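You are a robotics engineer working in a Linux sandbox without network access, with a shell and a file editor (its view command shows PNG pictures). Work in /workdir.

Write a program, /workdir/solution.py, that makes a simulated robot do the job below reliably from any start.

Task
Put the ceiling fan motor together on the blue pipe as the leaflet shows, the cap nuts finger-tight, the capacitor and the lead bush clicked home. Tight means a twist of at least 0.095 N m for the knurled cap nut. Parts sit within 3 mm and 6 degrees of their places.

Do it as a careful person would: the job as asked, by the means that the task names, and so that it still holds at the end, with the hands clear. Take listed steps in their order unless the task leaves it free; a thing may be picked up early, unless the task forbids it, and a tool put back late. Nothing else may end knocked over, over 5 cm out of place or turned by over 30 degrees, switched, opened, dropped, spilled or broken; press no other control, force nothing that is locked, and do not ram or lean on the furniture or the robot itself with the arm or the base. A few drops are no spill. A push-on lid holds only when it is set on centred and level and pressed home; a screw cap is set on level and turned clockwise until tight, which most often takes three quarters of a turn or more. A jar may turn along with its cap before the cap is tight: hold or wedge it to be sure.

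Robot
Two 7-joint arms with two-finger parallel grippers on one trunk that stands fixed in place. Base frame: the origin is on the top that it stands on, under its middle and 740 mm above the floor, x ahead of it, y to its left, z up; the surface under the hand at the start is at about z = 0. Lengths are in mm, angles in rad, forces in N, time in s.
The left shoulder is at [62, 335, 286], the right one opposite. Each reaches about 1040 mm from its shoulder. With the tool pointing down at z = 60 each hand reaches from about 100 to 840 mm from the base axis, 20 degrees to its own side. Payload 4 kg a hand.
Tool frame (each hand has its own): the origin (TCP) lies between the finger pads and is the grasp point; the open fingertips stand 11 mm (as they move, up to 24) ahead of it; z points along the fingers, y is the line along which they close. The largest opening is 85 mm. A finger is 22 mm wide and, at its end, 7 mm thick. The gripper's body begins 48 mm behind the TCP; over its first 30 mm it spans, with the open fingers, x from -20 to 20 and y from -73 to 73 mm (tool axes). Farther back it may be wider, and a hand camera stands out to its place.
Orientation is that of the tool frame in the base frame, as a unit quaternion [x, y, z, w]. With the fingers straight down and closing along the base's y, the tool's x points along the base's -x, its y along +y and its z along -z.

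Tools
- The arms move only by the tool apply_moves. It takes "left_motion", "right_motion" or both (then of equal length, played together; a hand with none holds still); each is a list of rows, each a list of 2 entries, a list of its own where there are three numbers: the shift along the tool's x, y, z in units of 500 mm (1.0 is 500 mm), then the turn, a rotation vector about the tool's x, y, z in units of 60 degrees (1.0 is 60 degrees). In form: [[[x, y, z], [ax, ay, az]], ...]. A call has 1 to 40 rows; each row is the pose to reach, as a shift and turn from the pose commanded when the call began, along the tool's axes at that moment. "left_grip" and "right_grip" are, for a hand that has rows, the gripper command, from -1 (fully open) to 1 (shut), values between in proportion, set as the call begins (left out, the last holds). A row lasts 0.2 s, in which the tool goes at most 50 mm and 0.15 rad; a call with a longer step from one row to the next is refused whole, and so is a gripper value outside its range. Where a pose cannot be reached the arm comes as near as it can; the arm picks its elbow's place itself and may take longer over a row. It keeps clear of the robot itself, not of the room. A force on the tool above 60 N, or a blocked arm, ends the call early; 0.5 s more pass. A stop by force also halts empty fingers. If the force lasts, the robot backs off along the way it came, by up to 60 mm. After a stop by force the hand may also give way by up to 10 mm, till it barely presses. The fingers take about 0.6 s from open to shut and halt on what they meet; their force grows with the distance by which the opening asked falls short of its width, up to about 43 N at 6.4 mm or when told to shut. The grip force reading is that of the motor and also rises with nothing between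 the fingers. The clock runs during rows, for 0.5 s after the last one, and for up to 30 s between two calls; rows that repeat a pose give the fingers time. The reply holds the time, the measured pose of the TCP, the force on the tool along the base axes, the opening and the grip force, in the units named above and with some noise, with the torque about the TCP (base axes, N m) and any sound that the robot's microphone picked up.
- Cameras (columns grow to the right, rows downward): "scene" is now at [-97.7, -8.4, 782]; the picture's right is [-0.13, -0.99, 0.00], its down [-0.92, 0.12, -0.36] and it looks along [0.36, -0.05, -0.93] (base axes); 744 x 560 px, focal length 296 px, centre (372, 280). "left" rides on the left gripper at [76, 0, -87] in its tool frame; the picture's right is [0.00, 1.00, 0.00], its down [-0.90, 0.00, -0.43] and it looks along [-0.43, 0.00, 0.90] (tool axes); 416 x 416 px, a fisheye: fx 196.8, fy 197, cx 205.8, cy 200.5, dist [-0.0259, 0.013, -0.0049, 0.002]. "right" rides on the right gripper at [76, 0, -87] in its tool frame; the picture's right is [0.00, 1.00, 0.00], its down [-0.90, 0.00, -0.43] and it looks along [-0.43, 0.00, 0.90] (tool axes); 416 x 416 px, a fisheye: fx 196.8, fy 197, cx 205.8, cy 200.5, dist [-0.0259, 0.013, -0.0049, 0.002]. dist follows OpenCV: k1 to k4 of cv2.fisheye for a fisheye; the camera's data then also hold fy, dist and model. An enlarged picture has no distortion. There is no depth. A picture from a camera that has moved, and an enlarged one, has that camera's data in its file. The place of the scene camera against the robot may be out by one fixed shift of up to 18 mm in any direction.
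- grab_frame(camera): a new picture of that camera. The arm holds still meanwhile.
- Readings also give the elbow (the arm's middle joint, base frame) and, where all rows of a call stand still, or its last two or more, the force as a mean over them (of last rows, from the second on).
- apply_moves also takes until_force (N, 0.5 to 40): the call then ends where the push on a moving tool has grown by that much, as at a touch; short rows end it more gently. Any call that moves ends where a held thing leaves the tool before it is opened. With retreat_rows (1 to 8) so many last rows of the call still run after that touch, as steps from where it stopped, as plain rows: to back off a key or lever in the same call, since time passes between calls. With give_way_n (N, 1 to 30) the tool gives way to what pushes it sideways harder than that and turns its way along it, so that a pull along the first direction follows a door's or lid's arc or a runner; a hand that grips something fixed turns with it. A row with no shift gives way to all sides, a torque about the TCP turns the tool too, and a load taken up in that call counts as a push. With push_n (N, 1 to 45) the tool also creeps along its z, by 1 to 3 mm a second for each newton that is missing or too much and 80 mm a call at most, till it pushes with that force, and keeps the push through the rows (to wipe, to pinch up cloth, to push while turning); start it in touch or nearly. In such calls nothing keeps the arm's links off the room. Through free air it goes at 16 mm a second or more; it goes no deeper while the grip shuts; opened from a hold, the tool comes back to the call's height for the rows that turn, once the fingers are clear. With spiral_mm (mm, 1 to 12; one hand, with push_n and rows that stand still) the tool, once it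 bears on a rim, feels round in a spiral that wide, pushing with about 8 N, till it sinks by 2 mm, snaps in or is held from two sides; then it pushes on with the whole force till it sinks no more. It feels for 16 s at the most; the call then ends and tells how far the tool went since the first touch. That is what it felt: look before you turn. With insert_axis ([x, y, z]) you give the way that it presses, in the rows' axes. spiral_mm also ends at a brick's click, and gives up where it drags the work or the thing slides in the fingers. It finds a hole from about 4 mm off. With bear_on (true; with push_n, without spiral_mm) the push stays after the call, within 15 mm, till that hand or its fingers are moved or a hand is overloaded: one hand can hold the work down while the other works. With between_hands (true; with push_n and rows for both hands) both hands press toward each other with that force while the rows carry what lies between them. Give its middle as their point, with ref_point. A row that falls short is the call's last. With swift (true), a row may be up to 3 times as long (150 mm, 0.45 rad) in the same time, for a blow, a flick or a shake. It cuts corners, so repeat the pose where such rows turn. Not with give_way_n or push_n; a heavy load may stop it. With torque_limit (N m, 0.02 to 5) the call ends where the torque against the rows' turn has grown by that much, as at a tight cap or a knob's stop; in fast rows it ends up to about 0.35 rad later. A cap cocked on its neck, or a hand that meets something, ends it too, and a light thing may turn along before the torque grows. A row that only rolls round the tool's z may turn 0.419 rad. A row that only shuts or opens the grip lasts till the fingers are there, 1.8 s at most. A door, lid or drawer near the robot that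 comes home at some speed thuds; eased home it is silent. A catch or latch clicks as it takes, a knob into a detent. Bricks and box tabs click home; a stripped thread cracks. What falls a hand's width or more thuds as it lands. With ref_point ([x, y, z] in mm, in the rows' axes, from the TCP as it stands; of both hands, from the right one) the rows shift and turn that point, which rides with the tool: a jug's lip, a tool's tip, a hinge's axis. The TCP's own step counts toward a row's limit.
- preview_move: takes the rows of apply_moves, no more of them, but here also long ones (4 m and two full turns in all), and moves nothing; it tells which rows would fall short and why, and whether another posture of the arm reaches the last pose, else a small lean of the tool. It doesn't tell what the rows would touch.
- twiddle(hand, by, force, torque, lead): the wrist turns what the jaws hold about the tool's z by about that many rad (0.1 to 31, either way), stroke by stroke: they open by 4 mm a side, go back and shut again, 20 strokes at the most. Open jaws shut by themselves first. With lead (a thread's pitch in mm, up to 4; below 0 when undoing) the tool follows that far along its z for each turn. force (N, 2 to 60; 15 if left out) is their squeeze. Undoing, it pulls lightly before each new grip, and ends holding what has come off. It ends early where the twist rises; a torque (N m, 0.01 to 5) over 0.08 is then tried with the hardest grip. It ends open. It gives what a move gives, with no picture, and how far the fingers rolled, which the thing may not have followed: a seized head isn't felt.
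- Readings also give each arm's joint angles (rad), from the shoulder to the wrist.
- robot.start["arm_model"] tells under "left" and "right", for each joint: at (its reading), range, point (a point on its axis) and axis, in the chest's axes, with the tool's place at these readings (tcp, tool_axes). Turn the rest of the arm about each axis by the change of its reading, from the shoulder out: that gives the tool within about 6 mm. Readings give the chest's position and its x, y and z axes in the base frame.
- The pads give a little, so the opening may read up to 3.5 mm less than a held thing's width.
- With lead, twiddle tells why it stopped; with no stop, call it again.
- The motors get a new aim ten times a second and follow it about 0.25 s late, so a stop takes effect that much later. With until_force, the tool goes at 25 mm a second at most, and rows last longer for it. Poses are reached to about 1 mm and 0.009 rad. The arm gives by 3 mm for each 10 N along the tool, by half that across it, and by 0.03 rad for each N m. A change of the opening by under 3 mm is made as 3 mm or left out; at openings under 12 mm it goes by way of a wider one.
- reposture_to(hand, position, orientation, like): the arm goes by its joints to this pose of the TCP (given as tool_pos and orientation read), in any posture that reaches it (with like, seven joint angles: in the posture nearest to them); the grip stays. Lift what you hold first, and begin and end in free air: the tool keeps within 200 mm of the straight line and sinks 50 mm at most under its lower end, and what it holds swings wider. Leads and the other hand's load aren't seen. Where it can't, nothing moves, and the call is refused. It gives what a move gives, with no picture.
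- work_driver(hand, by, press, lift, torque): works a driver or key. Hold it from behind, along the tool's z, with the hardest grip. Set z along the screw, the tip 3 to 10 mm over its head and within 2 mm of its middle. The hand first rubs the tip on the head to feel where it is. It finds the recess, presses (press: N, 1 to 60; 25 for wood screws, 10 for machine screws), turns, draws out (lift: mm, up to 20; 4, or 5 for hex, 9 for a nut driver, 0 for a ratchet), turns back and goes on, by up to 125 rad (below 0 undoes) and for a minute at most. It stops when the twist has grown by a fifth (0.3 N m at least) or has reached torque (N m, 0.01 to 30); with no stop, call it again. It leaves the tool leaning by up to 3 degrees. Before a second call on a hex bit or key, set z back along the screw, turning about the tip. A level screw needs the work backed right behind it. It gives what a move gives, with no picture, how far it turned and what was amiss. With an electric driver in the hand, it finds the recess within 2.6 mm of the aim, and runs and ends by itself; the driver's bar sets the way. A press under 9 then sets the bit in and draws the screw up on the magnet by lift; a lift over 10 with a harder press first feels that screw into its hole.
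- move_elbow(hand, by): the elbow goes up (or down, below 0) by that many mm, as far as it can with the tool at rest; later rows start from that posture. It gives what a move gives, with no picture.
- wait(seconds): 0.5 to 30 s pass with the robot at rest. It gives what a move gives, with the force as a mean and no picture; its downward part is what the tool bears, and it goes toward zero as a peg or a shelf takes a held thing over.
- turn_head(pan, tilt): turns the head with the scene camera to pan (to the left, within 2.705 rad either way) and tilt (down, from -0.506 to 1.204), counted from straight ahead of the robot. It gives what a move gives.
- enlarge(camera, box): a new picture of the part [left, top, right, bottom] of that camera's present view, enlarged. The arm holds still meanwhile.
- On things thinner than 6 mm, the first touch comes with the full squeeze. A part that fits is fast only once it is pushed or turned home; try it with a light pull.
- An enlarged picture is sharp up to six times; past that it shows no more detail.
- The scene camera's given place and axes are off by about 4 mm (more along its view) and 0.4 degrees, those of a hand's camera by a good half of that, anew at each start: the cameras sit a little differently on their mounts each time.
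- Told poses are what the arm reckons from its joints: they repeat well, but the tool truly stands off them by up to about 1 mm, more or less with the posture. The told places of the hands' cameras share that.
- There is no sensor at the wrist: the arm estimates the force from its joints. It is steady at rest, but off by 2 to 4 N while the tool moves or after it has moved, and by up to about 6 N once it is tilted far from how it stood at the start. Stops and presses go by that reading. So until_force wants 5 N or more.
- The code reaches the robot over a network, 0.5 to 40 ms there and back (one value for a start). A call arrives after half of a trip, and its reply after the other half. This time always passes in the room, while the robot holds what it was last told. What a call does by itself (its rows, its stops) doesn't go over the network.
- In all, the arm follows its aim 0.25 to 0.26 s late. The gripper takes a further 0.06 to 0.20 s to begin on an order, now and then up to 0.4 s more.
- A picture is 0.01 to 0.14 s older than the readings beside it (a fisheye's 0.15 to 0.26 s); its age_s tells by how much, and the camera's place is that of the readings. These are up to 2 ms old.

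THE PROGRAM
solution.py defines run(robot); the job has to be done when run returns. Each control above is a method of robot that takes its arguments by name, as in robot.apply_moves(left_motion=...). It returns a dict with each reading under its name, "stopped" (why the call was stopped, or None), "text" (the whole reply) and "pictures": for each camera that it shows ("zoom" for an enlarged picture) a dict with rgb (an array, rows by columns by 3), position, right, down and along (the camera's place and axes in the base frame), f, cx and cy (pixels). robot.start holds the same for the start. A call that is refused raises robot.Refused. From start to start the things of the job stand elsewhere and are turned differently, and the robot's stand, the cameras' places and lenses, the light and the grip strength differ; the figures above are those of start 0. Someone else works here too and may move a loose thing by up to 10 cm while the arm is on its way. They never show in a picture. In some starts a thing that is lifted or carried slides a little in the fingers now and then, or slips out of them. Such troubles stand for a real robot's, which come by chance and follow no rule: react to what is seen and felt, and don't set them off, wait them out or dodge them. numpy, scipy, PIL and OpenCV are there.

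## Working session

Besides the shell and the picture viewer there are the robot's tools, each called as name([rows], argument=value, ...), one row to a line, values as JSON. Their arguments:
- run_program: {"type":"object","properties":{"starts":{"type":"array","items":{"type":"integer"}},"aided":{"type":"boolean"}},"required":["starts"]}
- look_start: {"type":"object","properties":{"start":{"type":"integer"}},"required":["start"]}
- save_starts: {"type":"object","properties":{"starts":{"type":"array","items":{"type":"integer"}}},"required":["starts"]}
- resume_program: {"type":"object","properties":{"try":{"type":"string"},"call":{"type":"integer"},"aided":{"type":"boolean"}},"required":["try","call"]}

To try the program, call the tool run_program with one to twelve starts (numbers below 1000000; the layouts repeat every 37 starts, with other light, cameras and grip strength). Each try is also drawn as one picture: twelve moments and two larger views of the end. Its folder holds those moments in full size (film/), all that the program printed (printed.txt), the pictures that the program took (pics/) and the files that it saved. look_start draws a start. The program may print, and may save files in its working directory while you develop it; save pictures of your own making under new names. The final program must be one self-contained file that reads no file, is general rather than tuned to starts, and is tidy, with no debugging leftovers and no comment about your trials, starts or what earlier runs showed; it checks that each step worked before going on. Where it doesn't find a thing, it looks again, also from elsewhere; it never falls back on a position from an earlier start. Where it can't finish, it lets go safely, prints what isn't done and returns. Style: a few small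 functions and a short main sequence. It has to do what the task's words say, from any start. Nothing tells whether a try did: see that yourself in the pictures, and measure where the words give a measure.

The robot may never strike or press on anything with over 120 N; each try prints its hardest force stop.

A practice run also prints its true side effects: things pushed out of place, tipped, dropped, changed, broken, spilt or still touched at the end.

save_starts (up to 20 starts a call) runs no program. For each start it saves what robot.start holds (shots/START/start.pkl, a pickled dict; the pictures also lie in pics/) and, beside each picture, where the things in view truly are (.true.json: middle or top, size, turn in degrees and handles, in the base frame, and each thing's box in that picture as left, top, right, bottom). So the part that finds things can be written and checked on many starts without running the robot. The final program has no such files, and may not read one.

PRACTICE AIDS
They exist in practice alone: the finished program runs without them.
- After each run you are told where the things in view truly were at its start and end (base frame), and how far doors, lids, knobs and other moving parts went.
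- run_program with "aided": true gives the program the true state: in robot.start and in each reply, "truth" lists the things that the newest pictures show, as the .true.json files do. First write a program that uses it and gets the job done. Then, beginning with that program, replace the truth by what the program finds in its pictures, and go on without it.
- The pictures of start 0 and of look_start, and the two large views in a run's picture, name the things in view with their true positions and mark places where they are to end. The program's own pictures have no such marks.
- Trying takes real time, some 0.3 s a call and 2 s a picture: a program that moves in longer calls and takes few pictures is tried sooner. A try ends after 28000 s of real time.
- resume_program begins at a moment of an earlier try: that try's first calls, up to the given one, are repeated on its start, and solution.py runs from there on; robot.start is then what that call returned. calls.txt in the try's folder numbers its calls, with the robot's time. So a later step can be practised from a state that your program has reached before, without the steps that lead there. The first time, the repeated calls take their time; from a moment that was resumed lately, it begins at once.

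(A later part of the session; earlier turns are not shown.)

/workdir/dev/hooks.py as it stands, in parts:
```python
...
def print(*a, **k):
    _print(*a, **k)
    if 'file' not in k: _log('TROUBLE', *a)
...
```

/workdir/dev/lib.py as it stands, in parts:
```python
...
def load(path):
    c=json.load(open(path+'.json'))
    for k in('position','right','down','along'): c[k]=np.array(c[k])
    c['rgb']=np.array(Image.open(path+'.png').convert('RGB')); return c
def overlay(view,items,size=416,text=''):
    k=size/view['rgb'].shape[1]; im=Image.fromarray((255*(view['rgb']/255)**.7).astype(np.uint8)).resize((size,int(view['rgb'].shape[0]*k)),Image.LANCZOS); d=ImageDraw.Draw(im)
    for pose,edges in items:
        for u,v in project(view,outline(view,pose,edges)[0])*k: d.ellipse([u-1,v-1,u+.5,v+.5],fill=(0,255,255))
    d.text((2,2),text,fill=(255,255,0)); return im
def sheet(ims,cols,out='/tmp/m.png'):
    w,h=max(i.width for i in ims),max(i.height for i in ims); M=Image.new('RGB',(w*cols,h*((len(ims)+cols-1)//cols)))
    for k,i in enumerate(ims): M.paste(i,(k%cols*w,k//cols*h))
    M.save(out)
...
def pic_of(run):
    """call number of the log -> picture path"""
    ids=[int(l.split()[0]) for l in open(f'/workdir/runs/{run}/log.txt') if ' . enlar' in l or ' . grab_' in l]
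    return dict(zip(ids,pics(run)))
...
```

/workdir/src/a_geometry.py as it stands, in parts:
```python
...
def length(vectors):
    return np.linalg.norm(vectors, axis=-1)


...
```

View /tmp/m.png

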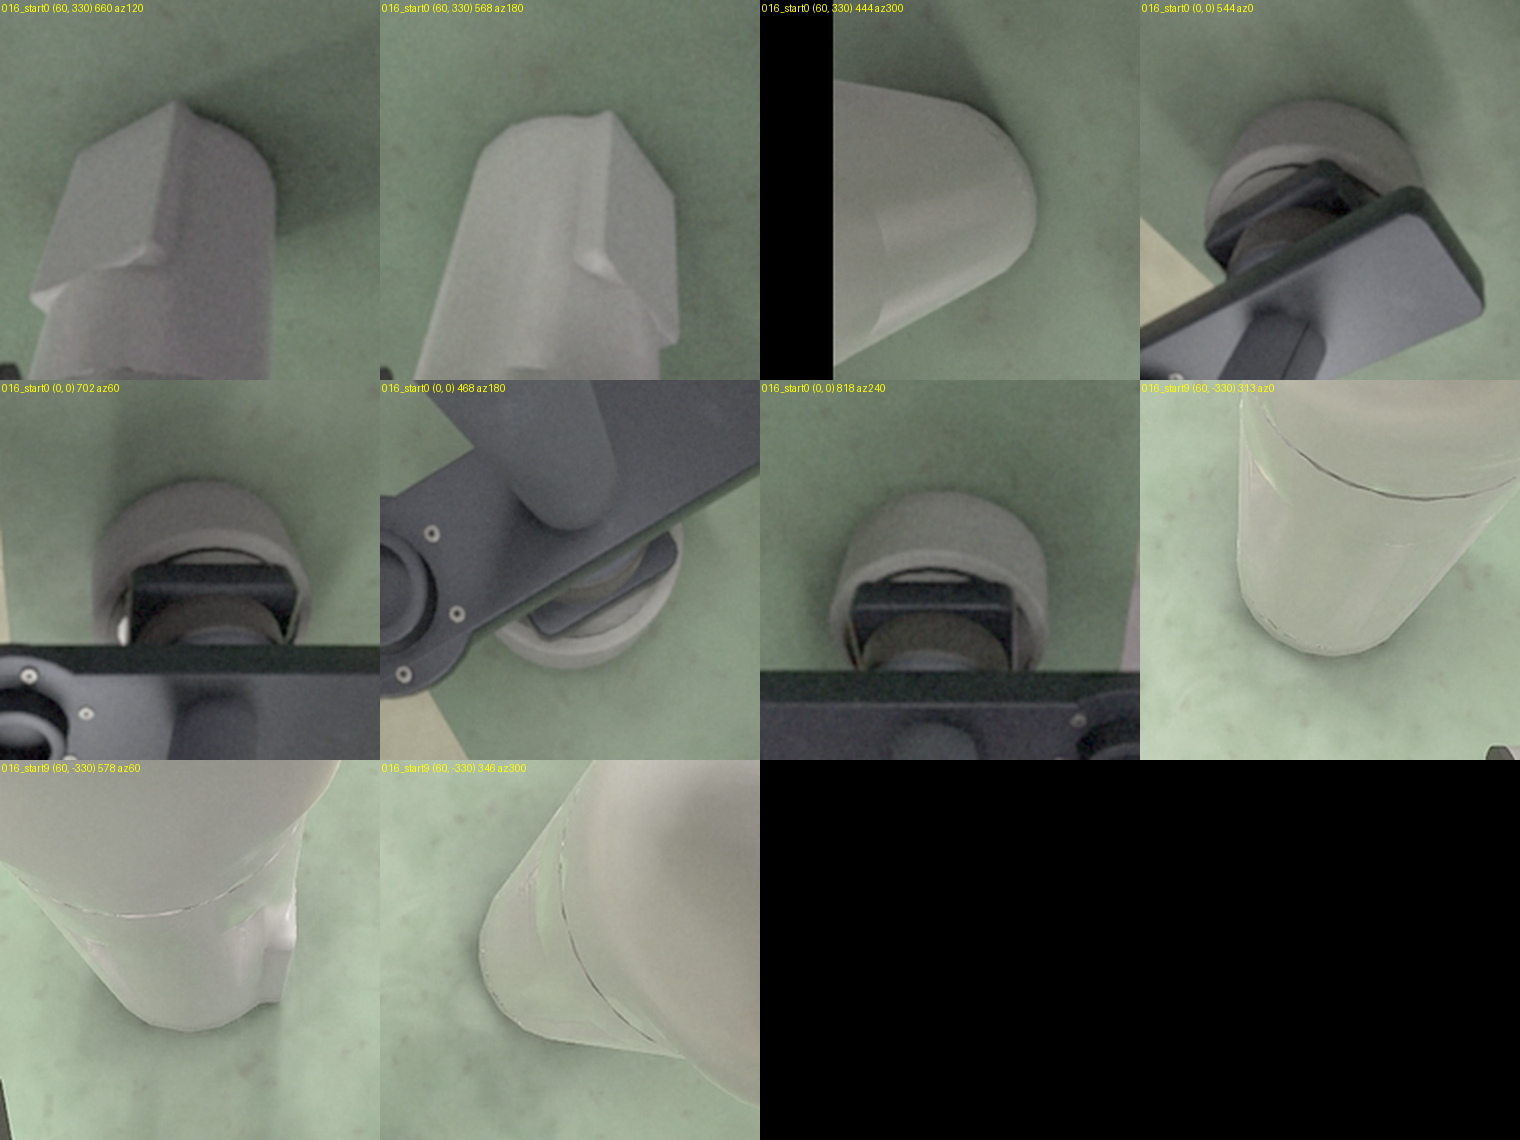

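```bash
cd /workdir && grep -v '    \. ' runs/016_start16/log.txt | cut -c1-200 | grep -v ' update ' | grep -v 'search$' | sed -n '9,75p'
```

```text
  51    113 prepare ('[544.5 -34.7 0.0 | tilt 0.0 yaw -179.6]', array([ 0.8, 12.3,  2. ]), [array([ 1.2, -1.2, -2.3,  0.5,  2.2, -2.6]), array([ 0.6, -0.9, -1. , -4.9,  0.1,  6. ])])
  51    113 install black bearing
  54    135 sight left black bearing [282.0 -161.0 0.0 | tilt 0.0 yaw 0.0] tool [278.8 -155.4 29.7 | tilt 29.8 yaw -60.0]
  59    144   fit pick q 1.00 x -0.04 0.33 0.002 0.000 0.000 -0.000 [282.0 -160.7 0.0 | tilt 0.0 yaw -0.0] TRUTH aled bearing [282.0, -161.0, 5.0] foot 0.0 tilt 0 yaw -159.0
  64    151 put left black bearing 
  67    155   fit measure q 1.00 x 0.65 0.10 0.05 -0.000 -0.001 -0.000 [522.3 -13.4 122.5 | tilt 0.2 yaw 15.3] TRUTH aled bearing [522.0, -13.0, 127.0] foot 122.0 tilt 0 yaw -144.0
  68    155   fit aimed_seat q 0.55 x -0.09 0.04 -0.15 0.000 0.000 -0.005 [544.6 -34.7 -0.2 | tilt 0.0 yaw -179.9] TRUTH otor housing [545.0, -35.0, 68.0] foot 38.0 tilt 0 yaw -180.0
  74    167 confirm left black bearing
  75    167   fit is_seated q 1.00 x 0.73 -0.64 0.38 0.000 0.000 -0.000 [545.5 -35.1 44.2 | tilt 0.0 yaw 15.4] TRUTH aled bearing [545.0, -35.0, 49.0] foot 44.0 tilt 0 yaw -144.0
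  75    167 install stator
  81    175   fit study q 0.46 x -0.53 -0.12 -0.42 -0.003 -0.005 0.000 [276.1 141.7 8.8 | tilt 20.7 yaw -0.6] TRUTH d fan stator [288.0, 145.0, 59.0] foot 0.0 tilt 0 yaw 132.0
  81    175 sight left stator [276.1 141.7 8.8 | tilt 20.7 yaw -0.6] tool [314.4 148.5 111.9 | tilt 20.7 yaw -16.5]
  86    181   fit pick q 0.20 x 1.34 0.32 -0.29 -0.002 0.012 0.000 [277.3 142.0 8.1 | tilt 21.3 yaw -0.7] TRUTH d fan stator [288.0, 145.0, 59.0] foot 0.0 tilt 0 yaw 132.0
  87    182 TROUBLE stator: it is not there as expected
  93    189   fit study q 0.88 x -2.93 2.00 0.04 0.015 0.025 0.000 [289.1 144.4 0.9 | tilt 0.3 yaw 0.0] TRUTH d fan stator [288.0, 145.0, 59.0] foot 0.0 tilt 0 yaw 132.0
  93    189 sight left stator [289.1 144.4 0.9 | tilt 0.3 yaw 0.0] tool [288.5 144.4 111.1 | tilt 0.3 yaw -45.0]
  98    194   fit pick q 0.88 x -0.38 -0.18 -0.24 -0.001 0.002 0.000 [288.7 144.2 0.7 | tilt 0.2 yaw 0.0] TRUTH d fan stator [288.0, 145.0, 59.0] foot 0.0 tilt 0 yaw 132.0
 103    201 put left stator 
 106    205   fit measure q 0.88 x 0.11 0.09 0.06 -0.001 0.002 0.000 [483.7 -0.5 124.0 | tilt 0.4 yaw 15.4] TRUTH d fan stator [483.0, 0.0, 182.0] foot 122.0 tilt 1 yaw 146.0
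 107    205   fit aimed_seat q 1.00 x -0.91 0.61 0.01 0.000 0.000 -0.000 [545.4 -35.3 44.0 | tilt 0.0 yaw -179.6] TRUTH aled bearing [545.0, -35.0, 49.0] foot 44.0 tilt 0 yaw -144.0
 113    217 confirm left stator
 114    217   fit is_seated q 0.88 x 0.00 -0.60 0.17 0.000 0.000 0.000 [545.6 -35.9 45.2 | tilt 0.0 yaw 15.4] TRUTH d fan stator [545.0, -35.0, 104.0] foot 45.0 tilt 0 yaw 140.0
 114    217 install spacer
 117    223 sight left spacer [470.9 7.6 0.0 | tilt 0.0 yaw 0.0] tool [465.1 11.0 28.3 | tilt 29.8 yaw -30.0]
 122    228   fit pick q 0.13 x 1.76 0.40 0.001 0.000 0.000 -0.000 [472.7 8.0 0.0 | tilt 0.0 yaw -0.0] TRUTH brass spacer [475.0, 8.0, 5.0] foot 0.0 tilt 0 yaw 167.0
 123    230 TROUBLE spacer: it is not there as expected
 128    246 sight right spacer [472.7 8.0 0.0 | tilt 0.0 yaw -0.0] tool [463.2 13.5 27.1 | tilt 43.0 yaw 150.0]
 133    252   fit pick q 0.73 x 1.17 0.46 0.001 0.000 0.000 0.000 [473.9 8.5 0.0 | tilt 0.0 yaw 0.0] TRUTH brass spacer [475.0, 8.0, 5.0] foot 0.0 tilt 0 yaw 167.0
 138    259 set_down right
 147    272 sight right spacer [463.2 75.1 0.0 | tilt 0.0 yaw 0.0] tool [463.2 75.1 26.0 | tilt 0.0 yaw 90.0]
 152    276   fit pick q 0.73 x -0.92 -2.77 0.005 0.000 0.000 -0.000 [462.3 72.4 0.0 | tilt 0.0 yaw -0.0] TRUTH brass spacer [463.0, 73.0, 5.0] foot 0.0 tilt 0 yaw -179.0
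 157    283 put right spacer 
 160    285   fit measure q 0.77 x -0.06 -0.36 -0.00 0.000 -0.001 0.000 [531.8 -56.9 187.6 | tilt 0.4 yaw -29.7] TRUTH brass spacer [532.0, -57.0, 192.0] foot 187.0 tilt 0 yaw 152.0
 161    285   fit aimed_seat q 1.00 x -0.50 0.82 0.00 0.000 0.000 0.000 [545.0 -35.5 0.0 | tilt 0.0 yaw -179.6] TRUTH otor housing [545.0, -35.0, 68.0] foot 38.0 tilt 0 yaw 180.0
 167    299 confirm right spacer
 168    299   fit is_seated q 0.61 x 0.32 0.37 -0.16 0.000 0.000 -0.000 [545.5 -35.3 81.8 | tilt 0.0 yaw -29.6] TRUTH brass spacer [545.0, -36.0, 86.0] foot 81.0 tilt 0 yaw 152.0
 168    299 install blue bearing
 171    303 sight right blue bearing [417.2 -55.4 0.0 | tilt 0.0 yaw 0.0] tool [417.2 -55.4 25.0 | tilt 0.0 yaw 30.0]
 176    307   fit pick q 1.00 x -0.83 0.08 0.002 0.000 0.000 -0.000 [416.4 -55.3 0.0 | tilt 0.0 yaw -0.0] TRUTH aled bearing [417.0, -55.0, 6.0] foot 0.0 tilt 0 yaw 156.0
 181    314 put right blue bearing 
 184    317   fit measure q 0.99 x 0.39 -0.50 0.06 -0.001 0.001 0.000 [516.5 -50.1 188.6 | tilt 0.2 yaw 0.4] TRUTH aled bearing [517.0, -50.0, 194.0] foot 189.0 tilt 0 yaw 156.0
 185    317   fit aimed_seat q 1.00 x 0.05 0.51 0.00 0.000 0.000 -0.000 [544.5 -35.2 0.0 | tilt 0.0 yaw -179.6] TRUTH otor housing [545.0, -35.0, 68.0] foot 38.0 tilt 0 yaw 180.0
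 191    330 confirm right blue bearing
 192    330   fit is_seated q 0.82 x 0.86 0.27 -0.79 0.000 0.000 0.000 [545.3 -34.9 90.2 | tilt 0.0 yaw 0.4] TRUTH aled bearing [545.0, -35.0, 96.0] foot 90.0 tilt 0 yaw 156.0
 192    330 install cover
 196    334   fit study q 1.00 x 0.15 1.20 0.000 0.000 0.000 0.000 [773.7 -103.2 0.0 | tilt 0.0 yaw 0.0] TRUTH wn top cover [774.0, -103.0, 12.0] foot 0.0 tilt 0 yaw 169.0
 196    334 sight right cover [773.7 -103.2 0.0 | tilt 0.0 yaw -10.4] tool [769.8 -103.5 37.2 | tilt 20.1 yaw 4.6]
 201    339   fit pick q 0.65 x -1.15 -0.33 0.018 0.000 0.000 0.002 [772.5 -103.3 0.0 | tilt 0.0 yaw -10.3] TRUTH wn top cover [774.0, -103.0, 12.0] foot 0.0 tilt 0 yaw 169.0
 206    347 put right cover 
 209    351   fit measure q 0.49 x 0.36 0.01 0.03 -0.001 -0.000 -0.000 [451.5 -62.0 187.9 | tilt 0.2 yaw 0.4] TRUTH wn top cover [452.0, -62.0, 200.0] foot 188.0 tilt 0 yaw -180.0
 210    351   fit aimed_seat q 0.35 x -0.14 -0.24 -0.02 0.000 0.000 0.002 [544.6 -34.4 -0.0 | tilt 0.0 yaw -179.5] TRUTH otor housing [545.0, -35.0, 68.0] foot 38.0 tilt 0 yaw 180.0
 216    365 confirm right cover
 217    365   fit is_seated q 0.40 x 1.04 -0.21 0.83 0.000 0.000 -0.008 [545.7 -34.6 83.8 | tilt 0.0 yaw -0.0] TRUTH wn top cover [546.0, -35.0, 95.0] foot 83.0 tilt 0 yaw -180.0
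 217    365 install washer
 220    370 sight right washer [735.4 62.7 15.0 | tilt 0.0 yaw 1.1] tool [730.6 62.6 40.0 | tilt 20.1 yaw 1.1]
 225    374   fit pick q 0.93 x -0.28 0.49 0.002 0.000 0.000 -0.000 [735.1 63.2 15.0 | tilt 0.0 yaw 1.1] TRUTH fibre washer [735.0, 63.0, 17.0] foot 15.0 tilt 0 yaw -179.0
 231    382 TROUBLE washer: the fingers did not get it
 234    393 sight right washer [735.1 63.2 15.0 | tilt 0.0 yaw 1.1] tool [730.3 63.1 40.0 | tilt 20.1 yaw -178.9]
 239    397   fit pick q 0.08 x 0.51 0.58 0.001 0.000 0.000 0.000 [735.6 63.8 15.0 | tilt 0.0 yaw 1.1] TRUTH fibre washer [738.0, 53.0, 13.0] foot 6.0 tilt 38 yaw -160.0
 240    399 TROUBLE washer: it is not there as expected
 243    401 sight right washer [814.4 64.6 15.0 | tilt 0.0 yaw 1.5] tool [807.5 64.4 40.0 | tilt 29.8 yaw -178.5]
 248    405   fit pick q 0.82 x 0.34 -0.18 0.004 0.000 0.000 -0.000 [814.7 64.4 15.0 | tilt 0.0 yaw 1.5] TRUTH fibre washer [816.0, 64.0, 17.0] foot 15.0 tilt 0 yaw -179.0
 254    414 TROUBLE washer: the fingers did not get it
 257    426 sight left washer [863.9 59.1 15.0 | tilt 0.0 yaw 0.0] tool [857.1 59.1 40.0 | tilt 29.8 yaw 0.0]
 265    444   fit pick q 1.00 x 1.83 -0.39 -0.007 0.000 0.000 0.000 [865.7 58.7 15.0 | tilt 0.0 yaw 0.0] TRUTH fibre washer [867.0, 59.0, 2.0] foot 0.0 tilt 0 yaw 83.0
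 271    452 TROUBLE washer: the fingers did not get it
 274    463 sight left washer [865.7 58.7 15.0 | tilt 0.0 yaw 0.0] tool [858.9 58.7 40.0 | tilt 29.8 yaw -180.0]
```

```bash
cd /workdir && awk '/install stator/{p=1} p' runs/016_start4/log.txt | cut -c1-190 | grep -v ' update ' | grep -v '\. enl' | head -95
```

```text
  75    176 install stator
  76    182     . repos l  [204.6  78.2 301.6] F [0.7 1.7 2.1] gap 44.5  
  77    183     . apply l {'left_grip': -1.0} [204.7  78.7 301.6] F [0.1 1.9 2.8] gap 85.1  
  80    188     . repos l  [194.8 104.4 214.6] F [1.  1.9 1.2] gap 85.1  
  81    188   fit study q 0.53 x -2.39 0.22 -1.20 0.006 0.020 0.000 [197.9 96.7 9.4 | tilt 17.9 yaw -0.8] TRUTH d fan stator [194.0, 88.0, 59.0] foot 0.0 tilt 0 yaw -112.0
  81    188 sight left stator [197.9 96.7 9.4 | tilt 17.9 yaw -0.8] tool [185.4 65.2 114.2 | tilt 17.9 yaw -88.8]
  82    191     . repos l  [178.5  48.2 294.6] F [ 2.4  2.1 -0.9] gap 85.1  
  83    191     . previ  
  84    192     . apply l {'left_grip': 0.44} [178.4  47.8 294.9] F [ 2.4  2.1 -0.8] gap 23.7  
  85    194     . apply l  [179.3  47.7 171.2] F [-0.5  1.4  1.7] gap 23.7  
  86    194   fit pick q 0.27 x -0.79 -1.66 -0.35 0.007 0.003 0.000 [197.1 95.2 8.5 | tilt 18.3 yaw -0.7] TRUTH d fan stator [194.0, 88.0, 59.0] foot 0.0 tilt 0 yaw -112.0
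  87    195     . apply l  [178.5  47.8 213.2] F [-0.2  0.5  1.7] gap 23.7  
  87    195 TROUBLE stator: it is not there as expected
  88    198     . repos l  [177.8  45.1 294.4] F [-0.4  1.4  1.2] gap 23.7  
  89    199     . apply l {'left_grip': -1.0} [177.9  45.2 294.4] F [-0.4  1.3  1.1] gap 85.1  
  92    202     . repos l  [177.6  94.8 215.3] F [2.6 0.1 2.3] gap 85.1  
  93    202   fit study q 0.89 x -1.10 2.69 1.77 0.027 0.014 0.000 [193.6 87.6 -0.3 | tilt 0.2 yaw -0.0] TRUTH d fan stator [194.0, 88.0, 59.0] foot 0.0 tilt 0 yaw -112.0
  93    202 sight left stator [193.6 87.6 -0.3 | tilt 0.2 yaw -0.0] tool [196.3 85.0 111.4 | tilt 9.6 yaw -45.0]
  94    205     . repos l  [203.3  78.  302. ] F [-1.   1.2  0.8] gap 85.1  
  95    205     . previ  
  96    206     . apply l {'left_grip': 0.44} [203.3  77.9 301.9] F [-1.1  1.1  0.9] gap 23.7  
  97    208     . apply l  [203.4  78.8 170.7] F [0.7 0.6 1.1] gap 23.7  
  98    208   fit pick q 0.90 x 0.69 -0.56 -0.36 -0.004 -0.004 0.000 [194.2 87.0 -0.7 | tilt 0.5 yaw 0.0] TRUTH d fan stator [194.0, 88.0, 59.0] foot 0.0 tilt 0 yaw -112.0
  99    209     . apply l  [199.8  82.1 140.2] F [0.8 2.  3.5] gap 23.7  
 100    211     . apply l {'until_force': 8} [197.   84.4 110.9] F [0.7 1.4 2.1] gap 23.7  
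 101    212     . apply l {'left_grip': 1.0} [197.1  84.4 111.2] F [1.  1.7 2.6] gap 12.0  
 102    214     . apply l  [204.6  77.4 171. ] F [ 1.2  1.9 -0.2] gap 0.0 stopped in row 5 (left hand): the held thing left the tool; the commanded pose is now the measured one 
 103    215     . apply l  [204.4  77.5 302.1] F [0.7 2.3 1.6] gap 0.0  
 103    215 TROUBLE stator: it slipped out
 104    217     . wait  
 104    217 survey
 105    220     . repos l  [330.2 330.3 340.3] F [0.4 0.3 1.7] gap 0.0  
 106    224     . repos l  [549.6 330.3 620.3] F [1.5 2.6 0.4] gap 0.0  
 107    225     . turn_  
 108    225     . grab_ {'camera': 'scene'} 
 115    245     . repos r  [ 329.4 -330.3  339.7] F [-2.3  0.1 -0.6] gap 85.1  
 116    249     . repos r  [195.2  83.2 300.2] F [-0.8  0.4  0.2] gap 85.1  
 119    254     . repos r  [178.9  85.8 214.6] F [-2.1 -0.6  0.9] gap 85.1  
 120    254   fit study q 0.88 x 0.19 -0.08 0.90 -0.004 -0.001 0.000 [197.7 84.1 1.4 | tilt 0.3 yaw 0.0] TRUTH d fan stator [197.0, 85.0, 59.0] foot 0.0 tilt 0 yaw -112.0
 120    254 sight right stator [197.7 84.1 1.4 | tilt 0.3 yaw 0.0] tool [197.6 84.5 111.6 | tilt 0.3 yaw 15.0]
 121    257     . repos r  [197.7  84.3 300.5] F [-1.9  0.4 -0.5] gap 85.1  
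 122    257     . previ  
 123    258     . apply r {'right_grip': 0.44} [197.7  84.4 300.3] F [-1.9  0.3 -0.4] gap 23.7  
 124    259     . apply r  [197.4  85.3 171.2] F [-2.1  1.4  1.1] gap 23.7  
 125    259   fit pick q 0.88 x 0.10 0.72 -0.36 0.002 0.001 0.000 [197.8 84.8 1.0 | tilt 0.1 yaw -0.0] TRUTH d fan stator [197.0, 85.0, 59.0] foot 0.0 tilt 0 yaw -112.0
 126    260     . apply r  [197.6  85.1 141.7] F [-1.8 -0.9 -1. ] gap 23.7  
 127    262     . apply r {'until_force': 8} [197.9  85.1 110.8] F [-1.8 -0.8  0.4] gap 23.7  
 128    264     . apply r {'right_grip': 1.0} [197.9  85.  110.9] F [-1.5 -0.9  0.7] gap 12.0  
 129    265     . apply r  [197.8  84.4 170.9] F [-1.7  0.6 -8.3] gap 11.5  
 130    266     . apply r  [198.2  84.9 301.1] F [-2.8 -1.4  0.9] gap 0.0 stopped in row 5 (right hand): the held thing left the tool; the commanded pose is now the measured one HEARD thud
 130    266 TROUBLE stator: it slipped out
 131    268     . wait  
 131    268 survey
 132    272     . repos r  [ 329.6 -330.6  339.7] F [-1.1 -0.5 -0.5] gap 0.0  
 133    275     . repos r  [ 550.2 -329.8  620.1] F [-2.6  0.   1.1] gap 0.0  
 134    276     . turn_  
 135    276     . grab_ {'camera': 'scene'} 
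 142    296     . repos r  [ 329.4 -329.7  340.1] F [-2.1 -0.4  1.2] gap 0.0  
 143    300     . repos r  [195.9  82.7 300.5] F [-2.1 -1.  -0.2] gap 0.0  
 144    301     . apply r {'right_grip': -1.0} [196.1  82.5 300.6] F [-2.1 -0.9 -0.2] gap 85.1  
 147    307     . repos r  [178.5  84.5 214.9] F [-2.5 -0.7  0.9] gap 85.1  
 148    307   fit study q 0.90 x -2.96 -0.39 0.29 -0.004 0.029 0.000 [196.8 84.3 1.2 | tilt 0.3 yaw -0.0] TRUTH d fan stator [196.0, 85.0, 59.0] foot 0.0 tilt 0 yaw -108.0
 148    307 sight right stator [196.8 84.3 1.2 | tilt 0.3 yaw -0.0] tool [196.6 84.8 111.4 | tilt 0.3 yaw 15.0]
 149    309     . repos r  [196.8  85.4 300.3] F [-1.8 -0.7  1.7] gap 85.1  
 150    309     . previ  
 151    310     . apply r {'right_grip': 0.44} [196.6  85.2 300.2] F [-1.7 -0.8  1.7] gap 24.3  
 152    312     . apply r  [197.   84.9 171.1] F [-1.7 -2.2  0.2] gap 24.3  
 153    312   fit pick q 0.88 x 0.28 0.25 -0.28 0.002 0.000 0.000 [197.0 84.6 0.9 | tilt 0.2 yaw -0.0] TRUTH d fan stator [196.0, 85.0, 59.0] foot 0.0 tilt 0 yaw -108.0
 154    313     . apply r  [196.5  84.6 141.3] F [-1.4 -1.8  0.5] gap 24.3  
 155    315     . apply r {'until_force': 8} [196.7  85.3 111.6] F [-3.1 -0.8  1. ] gap 24.3  
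 156    316     . apply r {'right_grip': 1.0} [196.7  85.3 111.5] F [-2.9 -1.1  0.9] gap 11.5  
 157    317     . apply r  [197.   84.8 171. ] F [-1.9  0.3 -8.5] gap 11.5  
 158    319     . apply r  [196.6  84.8 301. ] F [-1.3 -0.6 -9.5] gap 11.5  
 158    319 put right stator 
 159    320     . repos r  [316.1  26.4 300.2] F [ -2.2  -0.2 -11.4] gap 11.5  
 160    322     . apply r  [316.3  26.1 233.7] F [ -1.5  -1.1 -10.3] gap 11.5  
 161    322   fit measure q 0.89 x 0.53 -0.10 0.12 -0.005 -0.006 0.000 [316.7 25.9 123.0 | tilt 0.3 yaw -0.5] TRUTH d fan stator [316.0, 26.0, 180.0] foot 121.0 tilt 0 yaw -109.0
 162    322   fit aimed_seat q 1.00 x 0.81 0.37 0.01 0.000 0.000 -0.000 [385.3 43.7 44.0 | tilt 0.0 yaw -90.2] TRUTH aled bearing [385.0, 45.0, 49.0] foot 44.0 tilt 0 yaw -100.0
 163    323     . apply r  [385.5  43.6 233.1] F [-3.  -0.5 -9.1] gap 11.5  
 164    324     . apply r  [385.   44.6 212.8] F [ -1.6  -0.7 -10.3] gap 11.5  
 165    330     . apply r {'until_force': 7.0} [385.   44.  158.1] F [-3.1 -0.9 -7.1] gap 11.5 stopped in row 30 (right hand): the force on the tool changed by as much as was asked; the comm
 166    348     . apply r {'spiral_mm': 4} [385.   44.5 158.9] F [-1.1 -4.  -1.6] gap 11.5  
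 167    349     . apply r {'until_force': 7.0} [384.7  44.6 159. ] F [-1.8 -4.2 -6.1] gap 11.5 stopped in row 3 (right hand): the force on the tool changed by as much as was asked; the comma
 168    366     . apply r {'spiral_mm': 4} [384.4  45.  159.4] F [-0.4 -2.3 -1. ] gap 11.5  
 169    367     . apply r {'until_force': 7.0} [384.8  45.1 159.5] F [-2.3 -0.7 -6.3] gap 11.5 stopped in row 4 (right hand): the force on the tool changed by as much as was asked; the comma
 170    368     . apply r  [385.5  44.9 299.9] F [-2.1 -0.4 -9.2] gap 11.5  
 170    368 TROUBLE stator: it came to rest 4 mm too high
 171    370     . wait  
 171    370 put right stator 
 172    373     . repos r  [348.8 -16.9 300.9] F [-2.2 -0.7 -9.1] gap 11.5  
 173    374     . apply r  [349.3 -17.4 233.5] F [ -2.4  -0.4 -10.1] gap 11.5  
 174    374   fit measure q 0.24 x -0.12 0.07 -0.14 0.001 0.042 -0.000 [351.0 -13.8 123.2 | tilt 2.5 yaw 45.1] TRUTH d fan stator [349.0, -17.0, 174.0] foot 115.0 tilt 0 yaw -63.0
 174    374   fit measure q 0.38 x -3.49 -0.19 2.99 0.001 0.095 0.000 [351.5 -12.4 120.4 | tilt 5.6 yaw 45.1] TRUTH d fan stator [349.0, -17.0, 174.0] foot 115.0 tilt 0 yaw -63.0
 175    374   fit aimed_seat q 1.00 x 0.75 -0.64 0.01 0.000 0.000 -0.000 [384.3 43.8 44.0 | tilt 0.0 yaw -90.2] TRUTH aled bearing [384.0, 44.0, 49.0] foot 44.0 tilt 0 yaw -98.0
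 176    376     . apply r  [387.6  48.9 235.3] F [ -0.9  -1.1 -10. ] gap 11.5  
```

```bash
cd /workdir && awk '$1>=218 && $1<=254' runs/016_start16/log.txt | cut -c1-190 | grep -v ' update ' | grep -v '\. enl'; awk '$1>=54 && $1<=75' runs/016_start4/log.txt | grep fit | cut -c1-200; python3 - <<'EOF'
exec(open('/workdir/dev/lib.py').read())
P=pic_of('016_start16'); P4=pic_of('016_start4'); P9=pic_of('016_start9')
ims=[]
for run,sel in (('016_start16',(79,81,225,239,248)),('016_start4',(79,81,161,174)),('016_start9',(94,96,109,111))):
    P=pic_of(run); done=set()
    for f in pickle.load(open(f'/workdir/runs/{run}/fits.pkl','rb')):
        for v,p,e in f['after']:
            if v['id'] in sel and v['id'] not in done: done.add(v['id']); ims.append(overlay(dict(v,rgb=load(P[v['id']])['rgb']),[(p,e)],380,'%s %d %s %s q%.2f'%(run[4:],v['id'],f['step'],f['who'],f['q'])))
sheet(ims,5)
EOF
```

```text
 218    368     . repos r  [709.7  58.3 214.7] F [-0.4  0.   1.4] gap 57.3  
 219    370     . apply r {'right_grip': -1.0} [709.8  59.3 214.6] F [-0.1 -0.7  1.3] gap 85.0  
 220    370 sight right washer [735.4 62.7 15.0 | tilt 0.0 yaw 1.1] tool [730.6 62.6 40.0 | tilt 20.1 yaw 1.1]
 221    371     . apply r  [709.4  62.5 215.3] F [-0.7 -0.2  0.6] gap 85.0  
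 222    371     . previ  
 223    372     . apply r {'right_grip': 0.39} [709.6  61.7 215.4] F [-0.6 -0.2  1.1] gap 25.7  
 224    374     . apply r  [710.5  61.7  96.3] F [-0.7 -0.9  1.6] gap 25.7  
 225    374   fit pick q 0.93 x -0.28 0.49 0.002 0.000 0.000 -0.000 [735.1 63.2 15.0 | tilt 0.0 yaw 1.1] TRUTH fibre washer [735.0, 63.0, 17.0] foot 15.0 tilt 0 yaw -179.0
 226    375     . apply r  [719.9  63.1  68. ] F [-0.8 -0.3  0.5] gap 25.7  
 227    377     . apply r {'until_force': 8} [730.6  63.   39.7] F [-0.9  0.   0.8] gap 25.7  
 228    378     . apply r {'right_grip': 1.0} [731.2  63.8  43.4] F [-0.2  0.4  3.8] gap 0.0  
 229    379     . apply r {'right_grip': 0.39} [730.7  63.   39.9] F [-1.1  0.5  0.4] gap 26.1  
 230    381     . apply r  [709.7  62.8  96.7] F [0.  0.7 0.7] gap 26.1  
 231    382     . apply r  [710.1  63.7 213.3] F [ 0.  -0.3  0.7] gap 26.1  
 231    382 TROUBLE washer: the fingers did not get it
 232    392     . repos r  [709.9  63.  214.7] F [-0.4 -0.2 -0.8] gap 26.1  
 233    393     . apply r {'right_grip': -1.0} [709.9  62.9 214.7] F [-0.3 -0.1 -0.9] gap 84.6  
 234    393 sight right washer [735.1 63.2 15.0 | tilt 0.0 yaw 1.1] tool [730.3 63.1 40.0 | tilt 20.1 yaw -178.9]
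 235    395     . apply r  [709.9  62.9 214.7] F [-0.3  0.  -0.7] gap 84.6  
 236    395     . previ  
 237    396     . apply r {'right_grip': 0.39} [709.9  62.9 215.8] F [ 0.2 -0.3 -0.3] gap 26.1  
 238    397     . apply r  [709.8  63.   95.6] F [-0.5 -0.9  0.9] gap 26.1  
 239    397   fit pick q 0.08 x 0.51 0.58 0.001 0.000 0.000 0.000 [735.6 63.8 15.0 | tilt 0.0 yaw 1.1] TRUTH fibre washer [738.0, 53.0, 13.0] foot 6.0 tilt 38 yaw -160.0
 240    399     . apply r  [710.2  63.  213.6] F [-0.5  0.5  0.3] gap 26.1  
 240    399 TROUBLE washer: it is not there as expected
 241    400     . repos r  [778.5  63.3 213.9] F [-1.5 -1.  -1. ] gap 26.1  
 242    401     . apply r {'right_grip': -1.0} [778.8  63.8 215.6] F [ 0.3  0.1 -0.5] gap 84.6  
 243    401 sight right washer [814.4 64.6 15.0 | tilt 0.0 yaw 1.5] tool [807.5 64.4 40.0 | tilt 29.8 yaw -178.5]
 244    402     . apply r  [777.7  63.6 214.4] F [ 0.4 -0.1 -0.4] gap 84.6  
 245    402     . previ  
 246    403     . apply r {'right_grip': 0.39} [777.8  63.7 214. ] F [-0.7 -1.3  0.8] gap 26.5  
 247    405     . apply r  [776.9  64.5  92.2] F [-0.5 -0.5  0.6] gap 26.5  
 248    405   fit pick q 0.82 x 0.34 -0.18 0.004 0.000 0.000 -0.000 [814.7 64.4 15.0 | tilt 0.0 yaw 1.5] TRUTH fibre washer [816.0, 64.0, 17.0] foot 15.0 tilt 0 yaw -179.0
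 249    406     . apply r  [793.1  62.6  65.9] F [-0.6 -0.1  0.1] gap 26.5  
 250    408     . apply r {'until_force': 8} [808.   64.6  40.4] F [-0.6  0.1  0.5] gap 26.5  
 251    409     . apply r {'right_grip': 1.0} [807.7  65.8  41.1] F [0.  0.4 2.9] gap 0.0  
 252    410     . apply r {'right_grip': 0.39} [807.6  64.5  39.7] F [-0.3 -0.8  0.2] gap 26.1  
 253    412     . apply r  [778.5  64.   93.5] F [-0.6 -0.2  0.7] gap 26.1  
 254    414     . apply r  [778.2  64.2 209.1] F [-0.8  0.4 -0.2] gap 26.1  
 254    414 TROUBLE washer: the fingers did not get it
  59    153   fit pick q 1.00 x -1.81 1.35 0.000 0.000 0.000 -0.000 [233.2 -117.6 0.0 | tilt 0.0 yaw -0.0] TRUTH aled bearing [234.0, -118.0, 5.0] foot 0.0 tilt 0 yaw -98.0
  67    164   fit measure q 1.00 x -0.17 -0.24 -0.05 0.001 -0.001 -0.000 [384.2 13.1 122.9 | tilt 0.0 yaw -0.5] TRUTH aled bearing [385.0, 13.0, 128.0] foot 123.0 tilt 0 yaw -98.0
  68    164   fit aimed_seat q 0.64 x 0.02 0.02 -0.14 0.000 0.000 -0.007 [385.0 44.5 -0.1 | tilt 0.0 yaw -90.6] TRUTH otor housing [385.0, 45.0, 68.0] foot 38.0 tilt 0 yaw -90.0
  75    176   fit is_seated q 1.00 x -0.45 0.10 0.16 0.000 0.000 -0.000 [384.5 44.6 44.0 | tilt 0.0 yaw -0.2] TRUTH aled bearing [385.0, 45.0, 49.0] foot 44.0 tilt 0 yaw -100.0
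```

View /tmp/m.png

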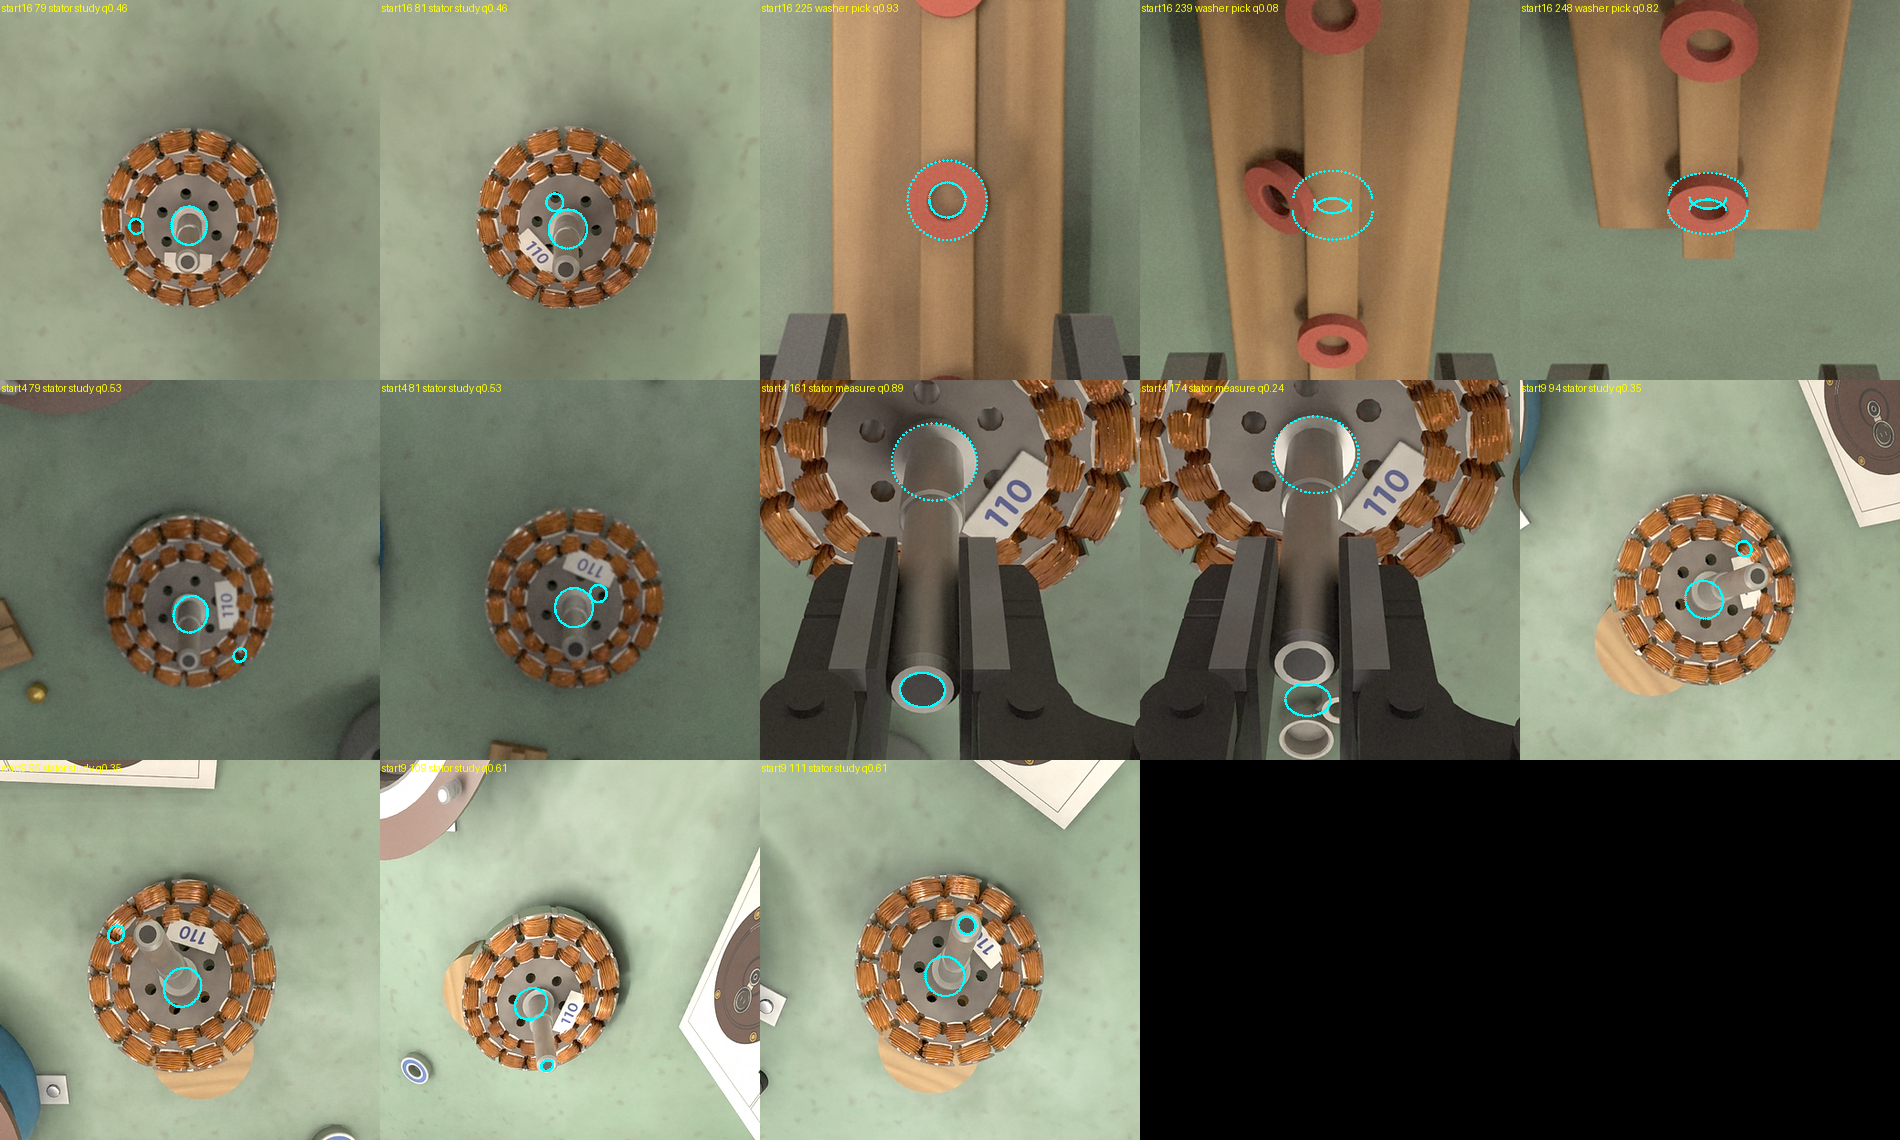

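```bash
cd /workdir && python3 - <<'EOF'
exec(open('/workdir/dev/lib.py').read())
for s in range(20):
    T={}
    for f in glob.glob(f'shots/{s}/pics/*.true.json'):
        for t in json.load(open(f))['things']: T[(t['name'],tuple(t['centre']))]=t
    print(s,len(T),[(t['name'][-8:],t['centre'],t['tilt']) for t in T.values() if (t['tilt']>3 and 'capacitor' not in t['name'] and 'leaflet' not in t['name']) or min(length(np.array(t['centre'][:2])-f) for f in ((60,330),(60,-330),(0,0)))<125],[t['size'] for t in T.values() if 'washer rest' in t['name']])
ims=[]
for run in '016_start0','016_start9':
    P=pic_of(run); i=[i for i in sorted(P) if P[i].endswith('scene')][-1]
    ims.append(Image.fromarray(load(P[i])['rgb']).resize((1116,840),Image.LANCZOS))
sheet(ims,2)
EOF
```

```text
0 16 [('n stator', [302.0, -177.0, 62.0], 19), (' cap nut', [148.0, 417.0, 8.0], 0)] []
1 16 [('n stator', [364.0, -159.0, 59.0], 15)] []
2 16 [('n stator', [357.0, -85.0, 63.0], 22)] [[160.0, 44.0, 15.0]]
3 16 [(' cap nut', [132.0, 275.0, 8.0], 0)] []
4 14 [] [[160.0, 44.0, 15.0]]
5 16 [(' cap nut', [51.0, 213.0, 8.0], 0)] []
6 16 [(' bearing', [90.0, -39.0, 6.0], 0)] []
7 16 [(' cap nut', [159.0, 353.0, 8.0], 0)] []
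8 16 [] []
9 16 [('n stator', [484.0, -75.0, 64.0], 23)] []
10 14 [(' bearing', [120.0, 2.0, 5.0], 0)] [[160.0, 44.0, 15.0]]
11 16 [(' cap nut', [131.0, 237.0, 8.0], 0)] [[160.0, 44.0, 15.0]]
12 16 [('n stator', [202.0, 124.0, 59.0], 6)] []
13 16 [('e washer', [179.0, 368.0, 17.0], 0), (' cap nut', [112.0, 390.0, 8.0], 0), (' cap nut', [-50.0, 382.0, 8.0], 0), ('ead bush', [51.0, -249.0, 7.0], 0)] []
14 16 [('tor clip', [130.0, -227.0, 8.0], 0)] []
15 16 [('n stator', [387.0, -129.0, 60.0], 17)] []
16 11 [] []
17 16 [] []
18 16 [] []
19 16 [('n stator', [421.0, -232.0, 60.0], 16)] []
```

View /tmp/m.png

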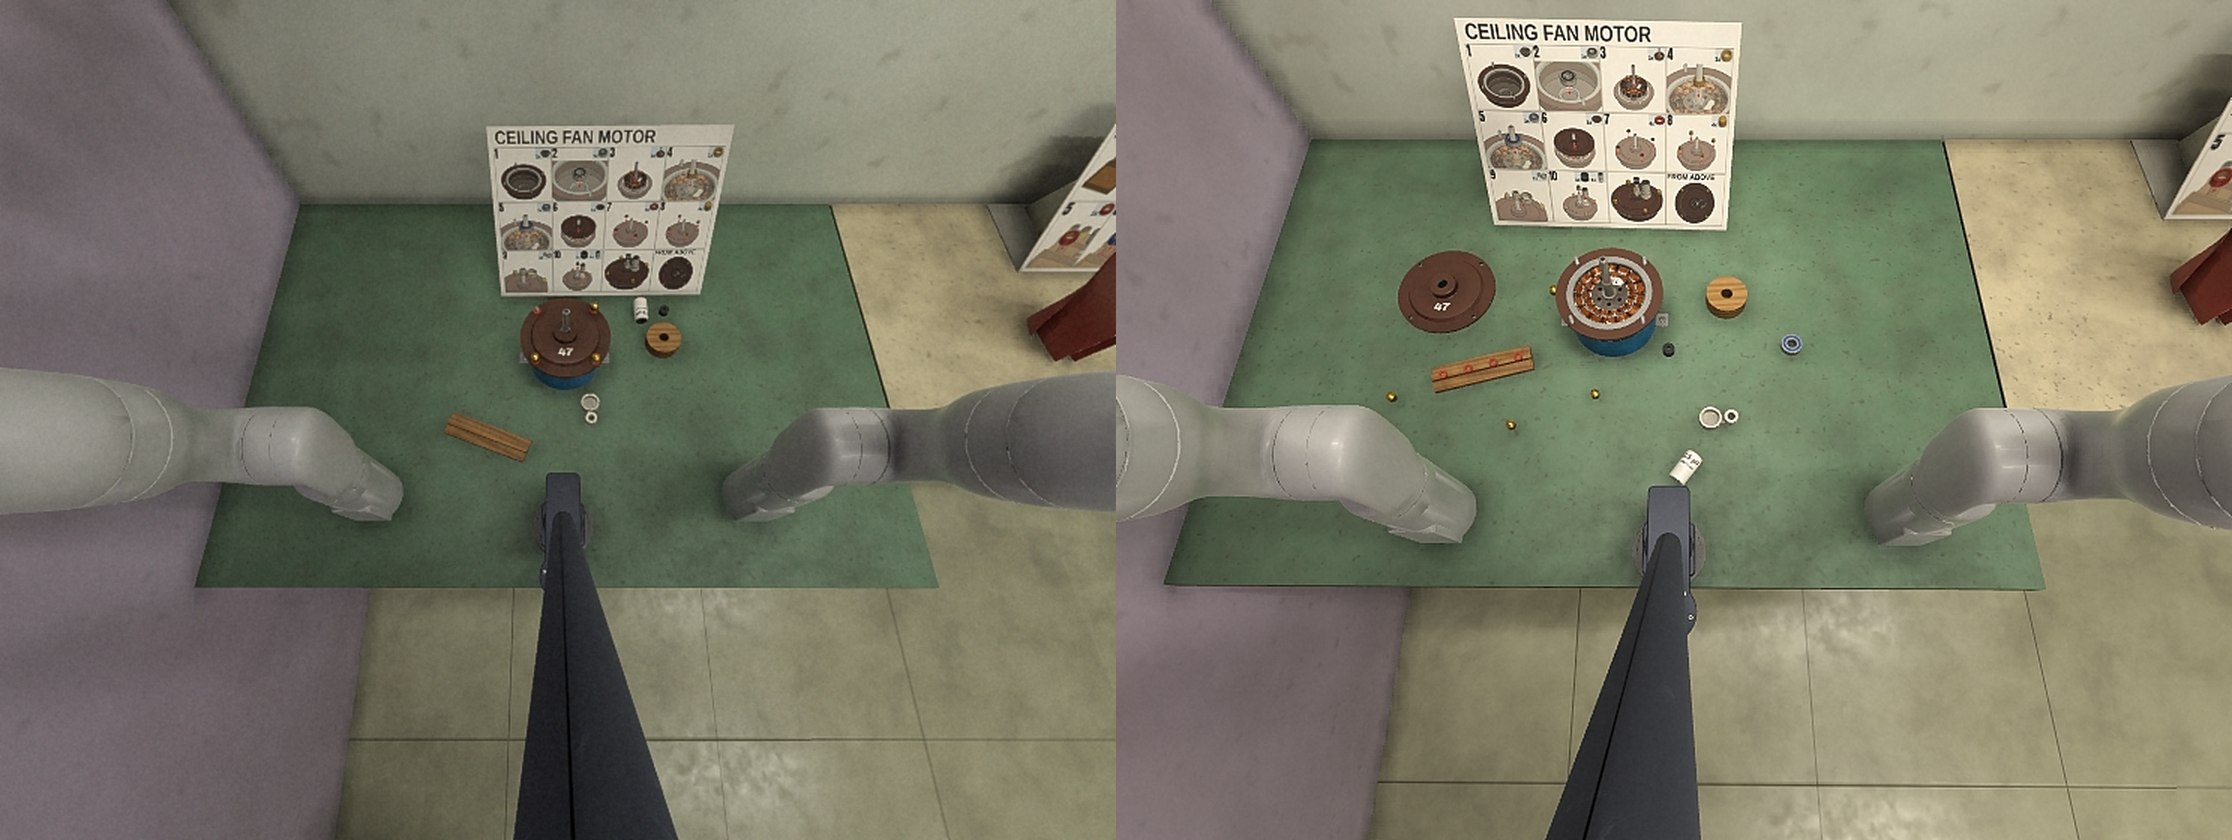

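```bash
cd /workdir && python3 - <<'EOF'
exec(open('/workdir/dev/lib.py').read())
ims=[]
for run,sel in (('016_start0',(20,23,54,79,81,105,153,180)),('016_start9',(20,23,26,93,109,111,134,137))):
    P=pic_of(run); ids=sorted(P)
    for s in sel:
        i=min(ids,key=lambda i:abs(i-s)); ims.append(overlay(load(P[i]),[],400,f'{run} {i}'))
sheet(ims,4)
EOF
```

```text
(no output)
```

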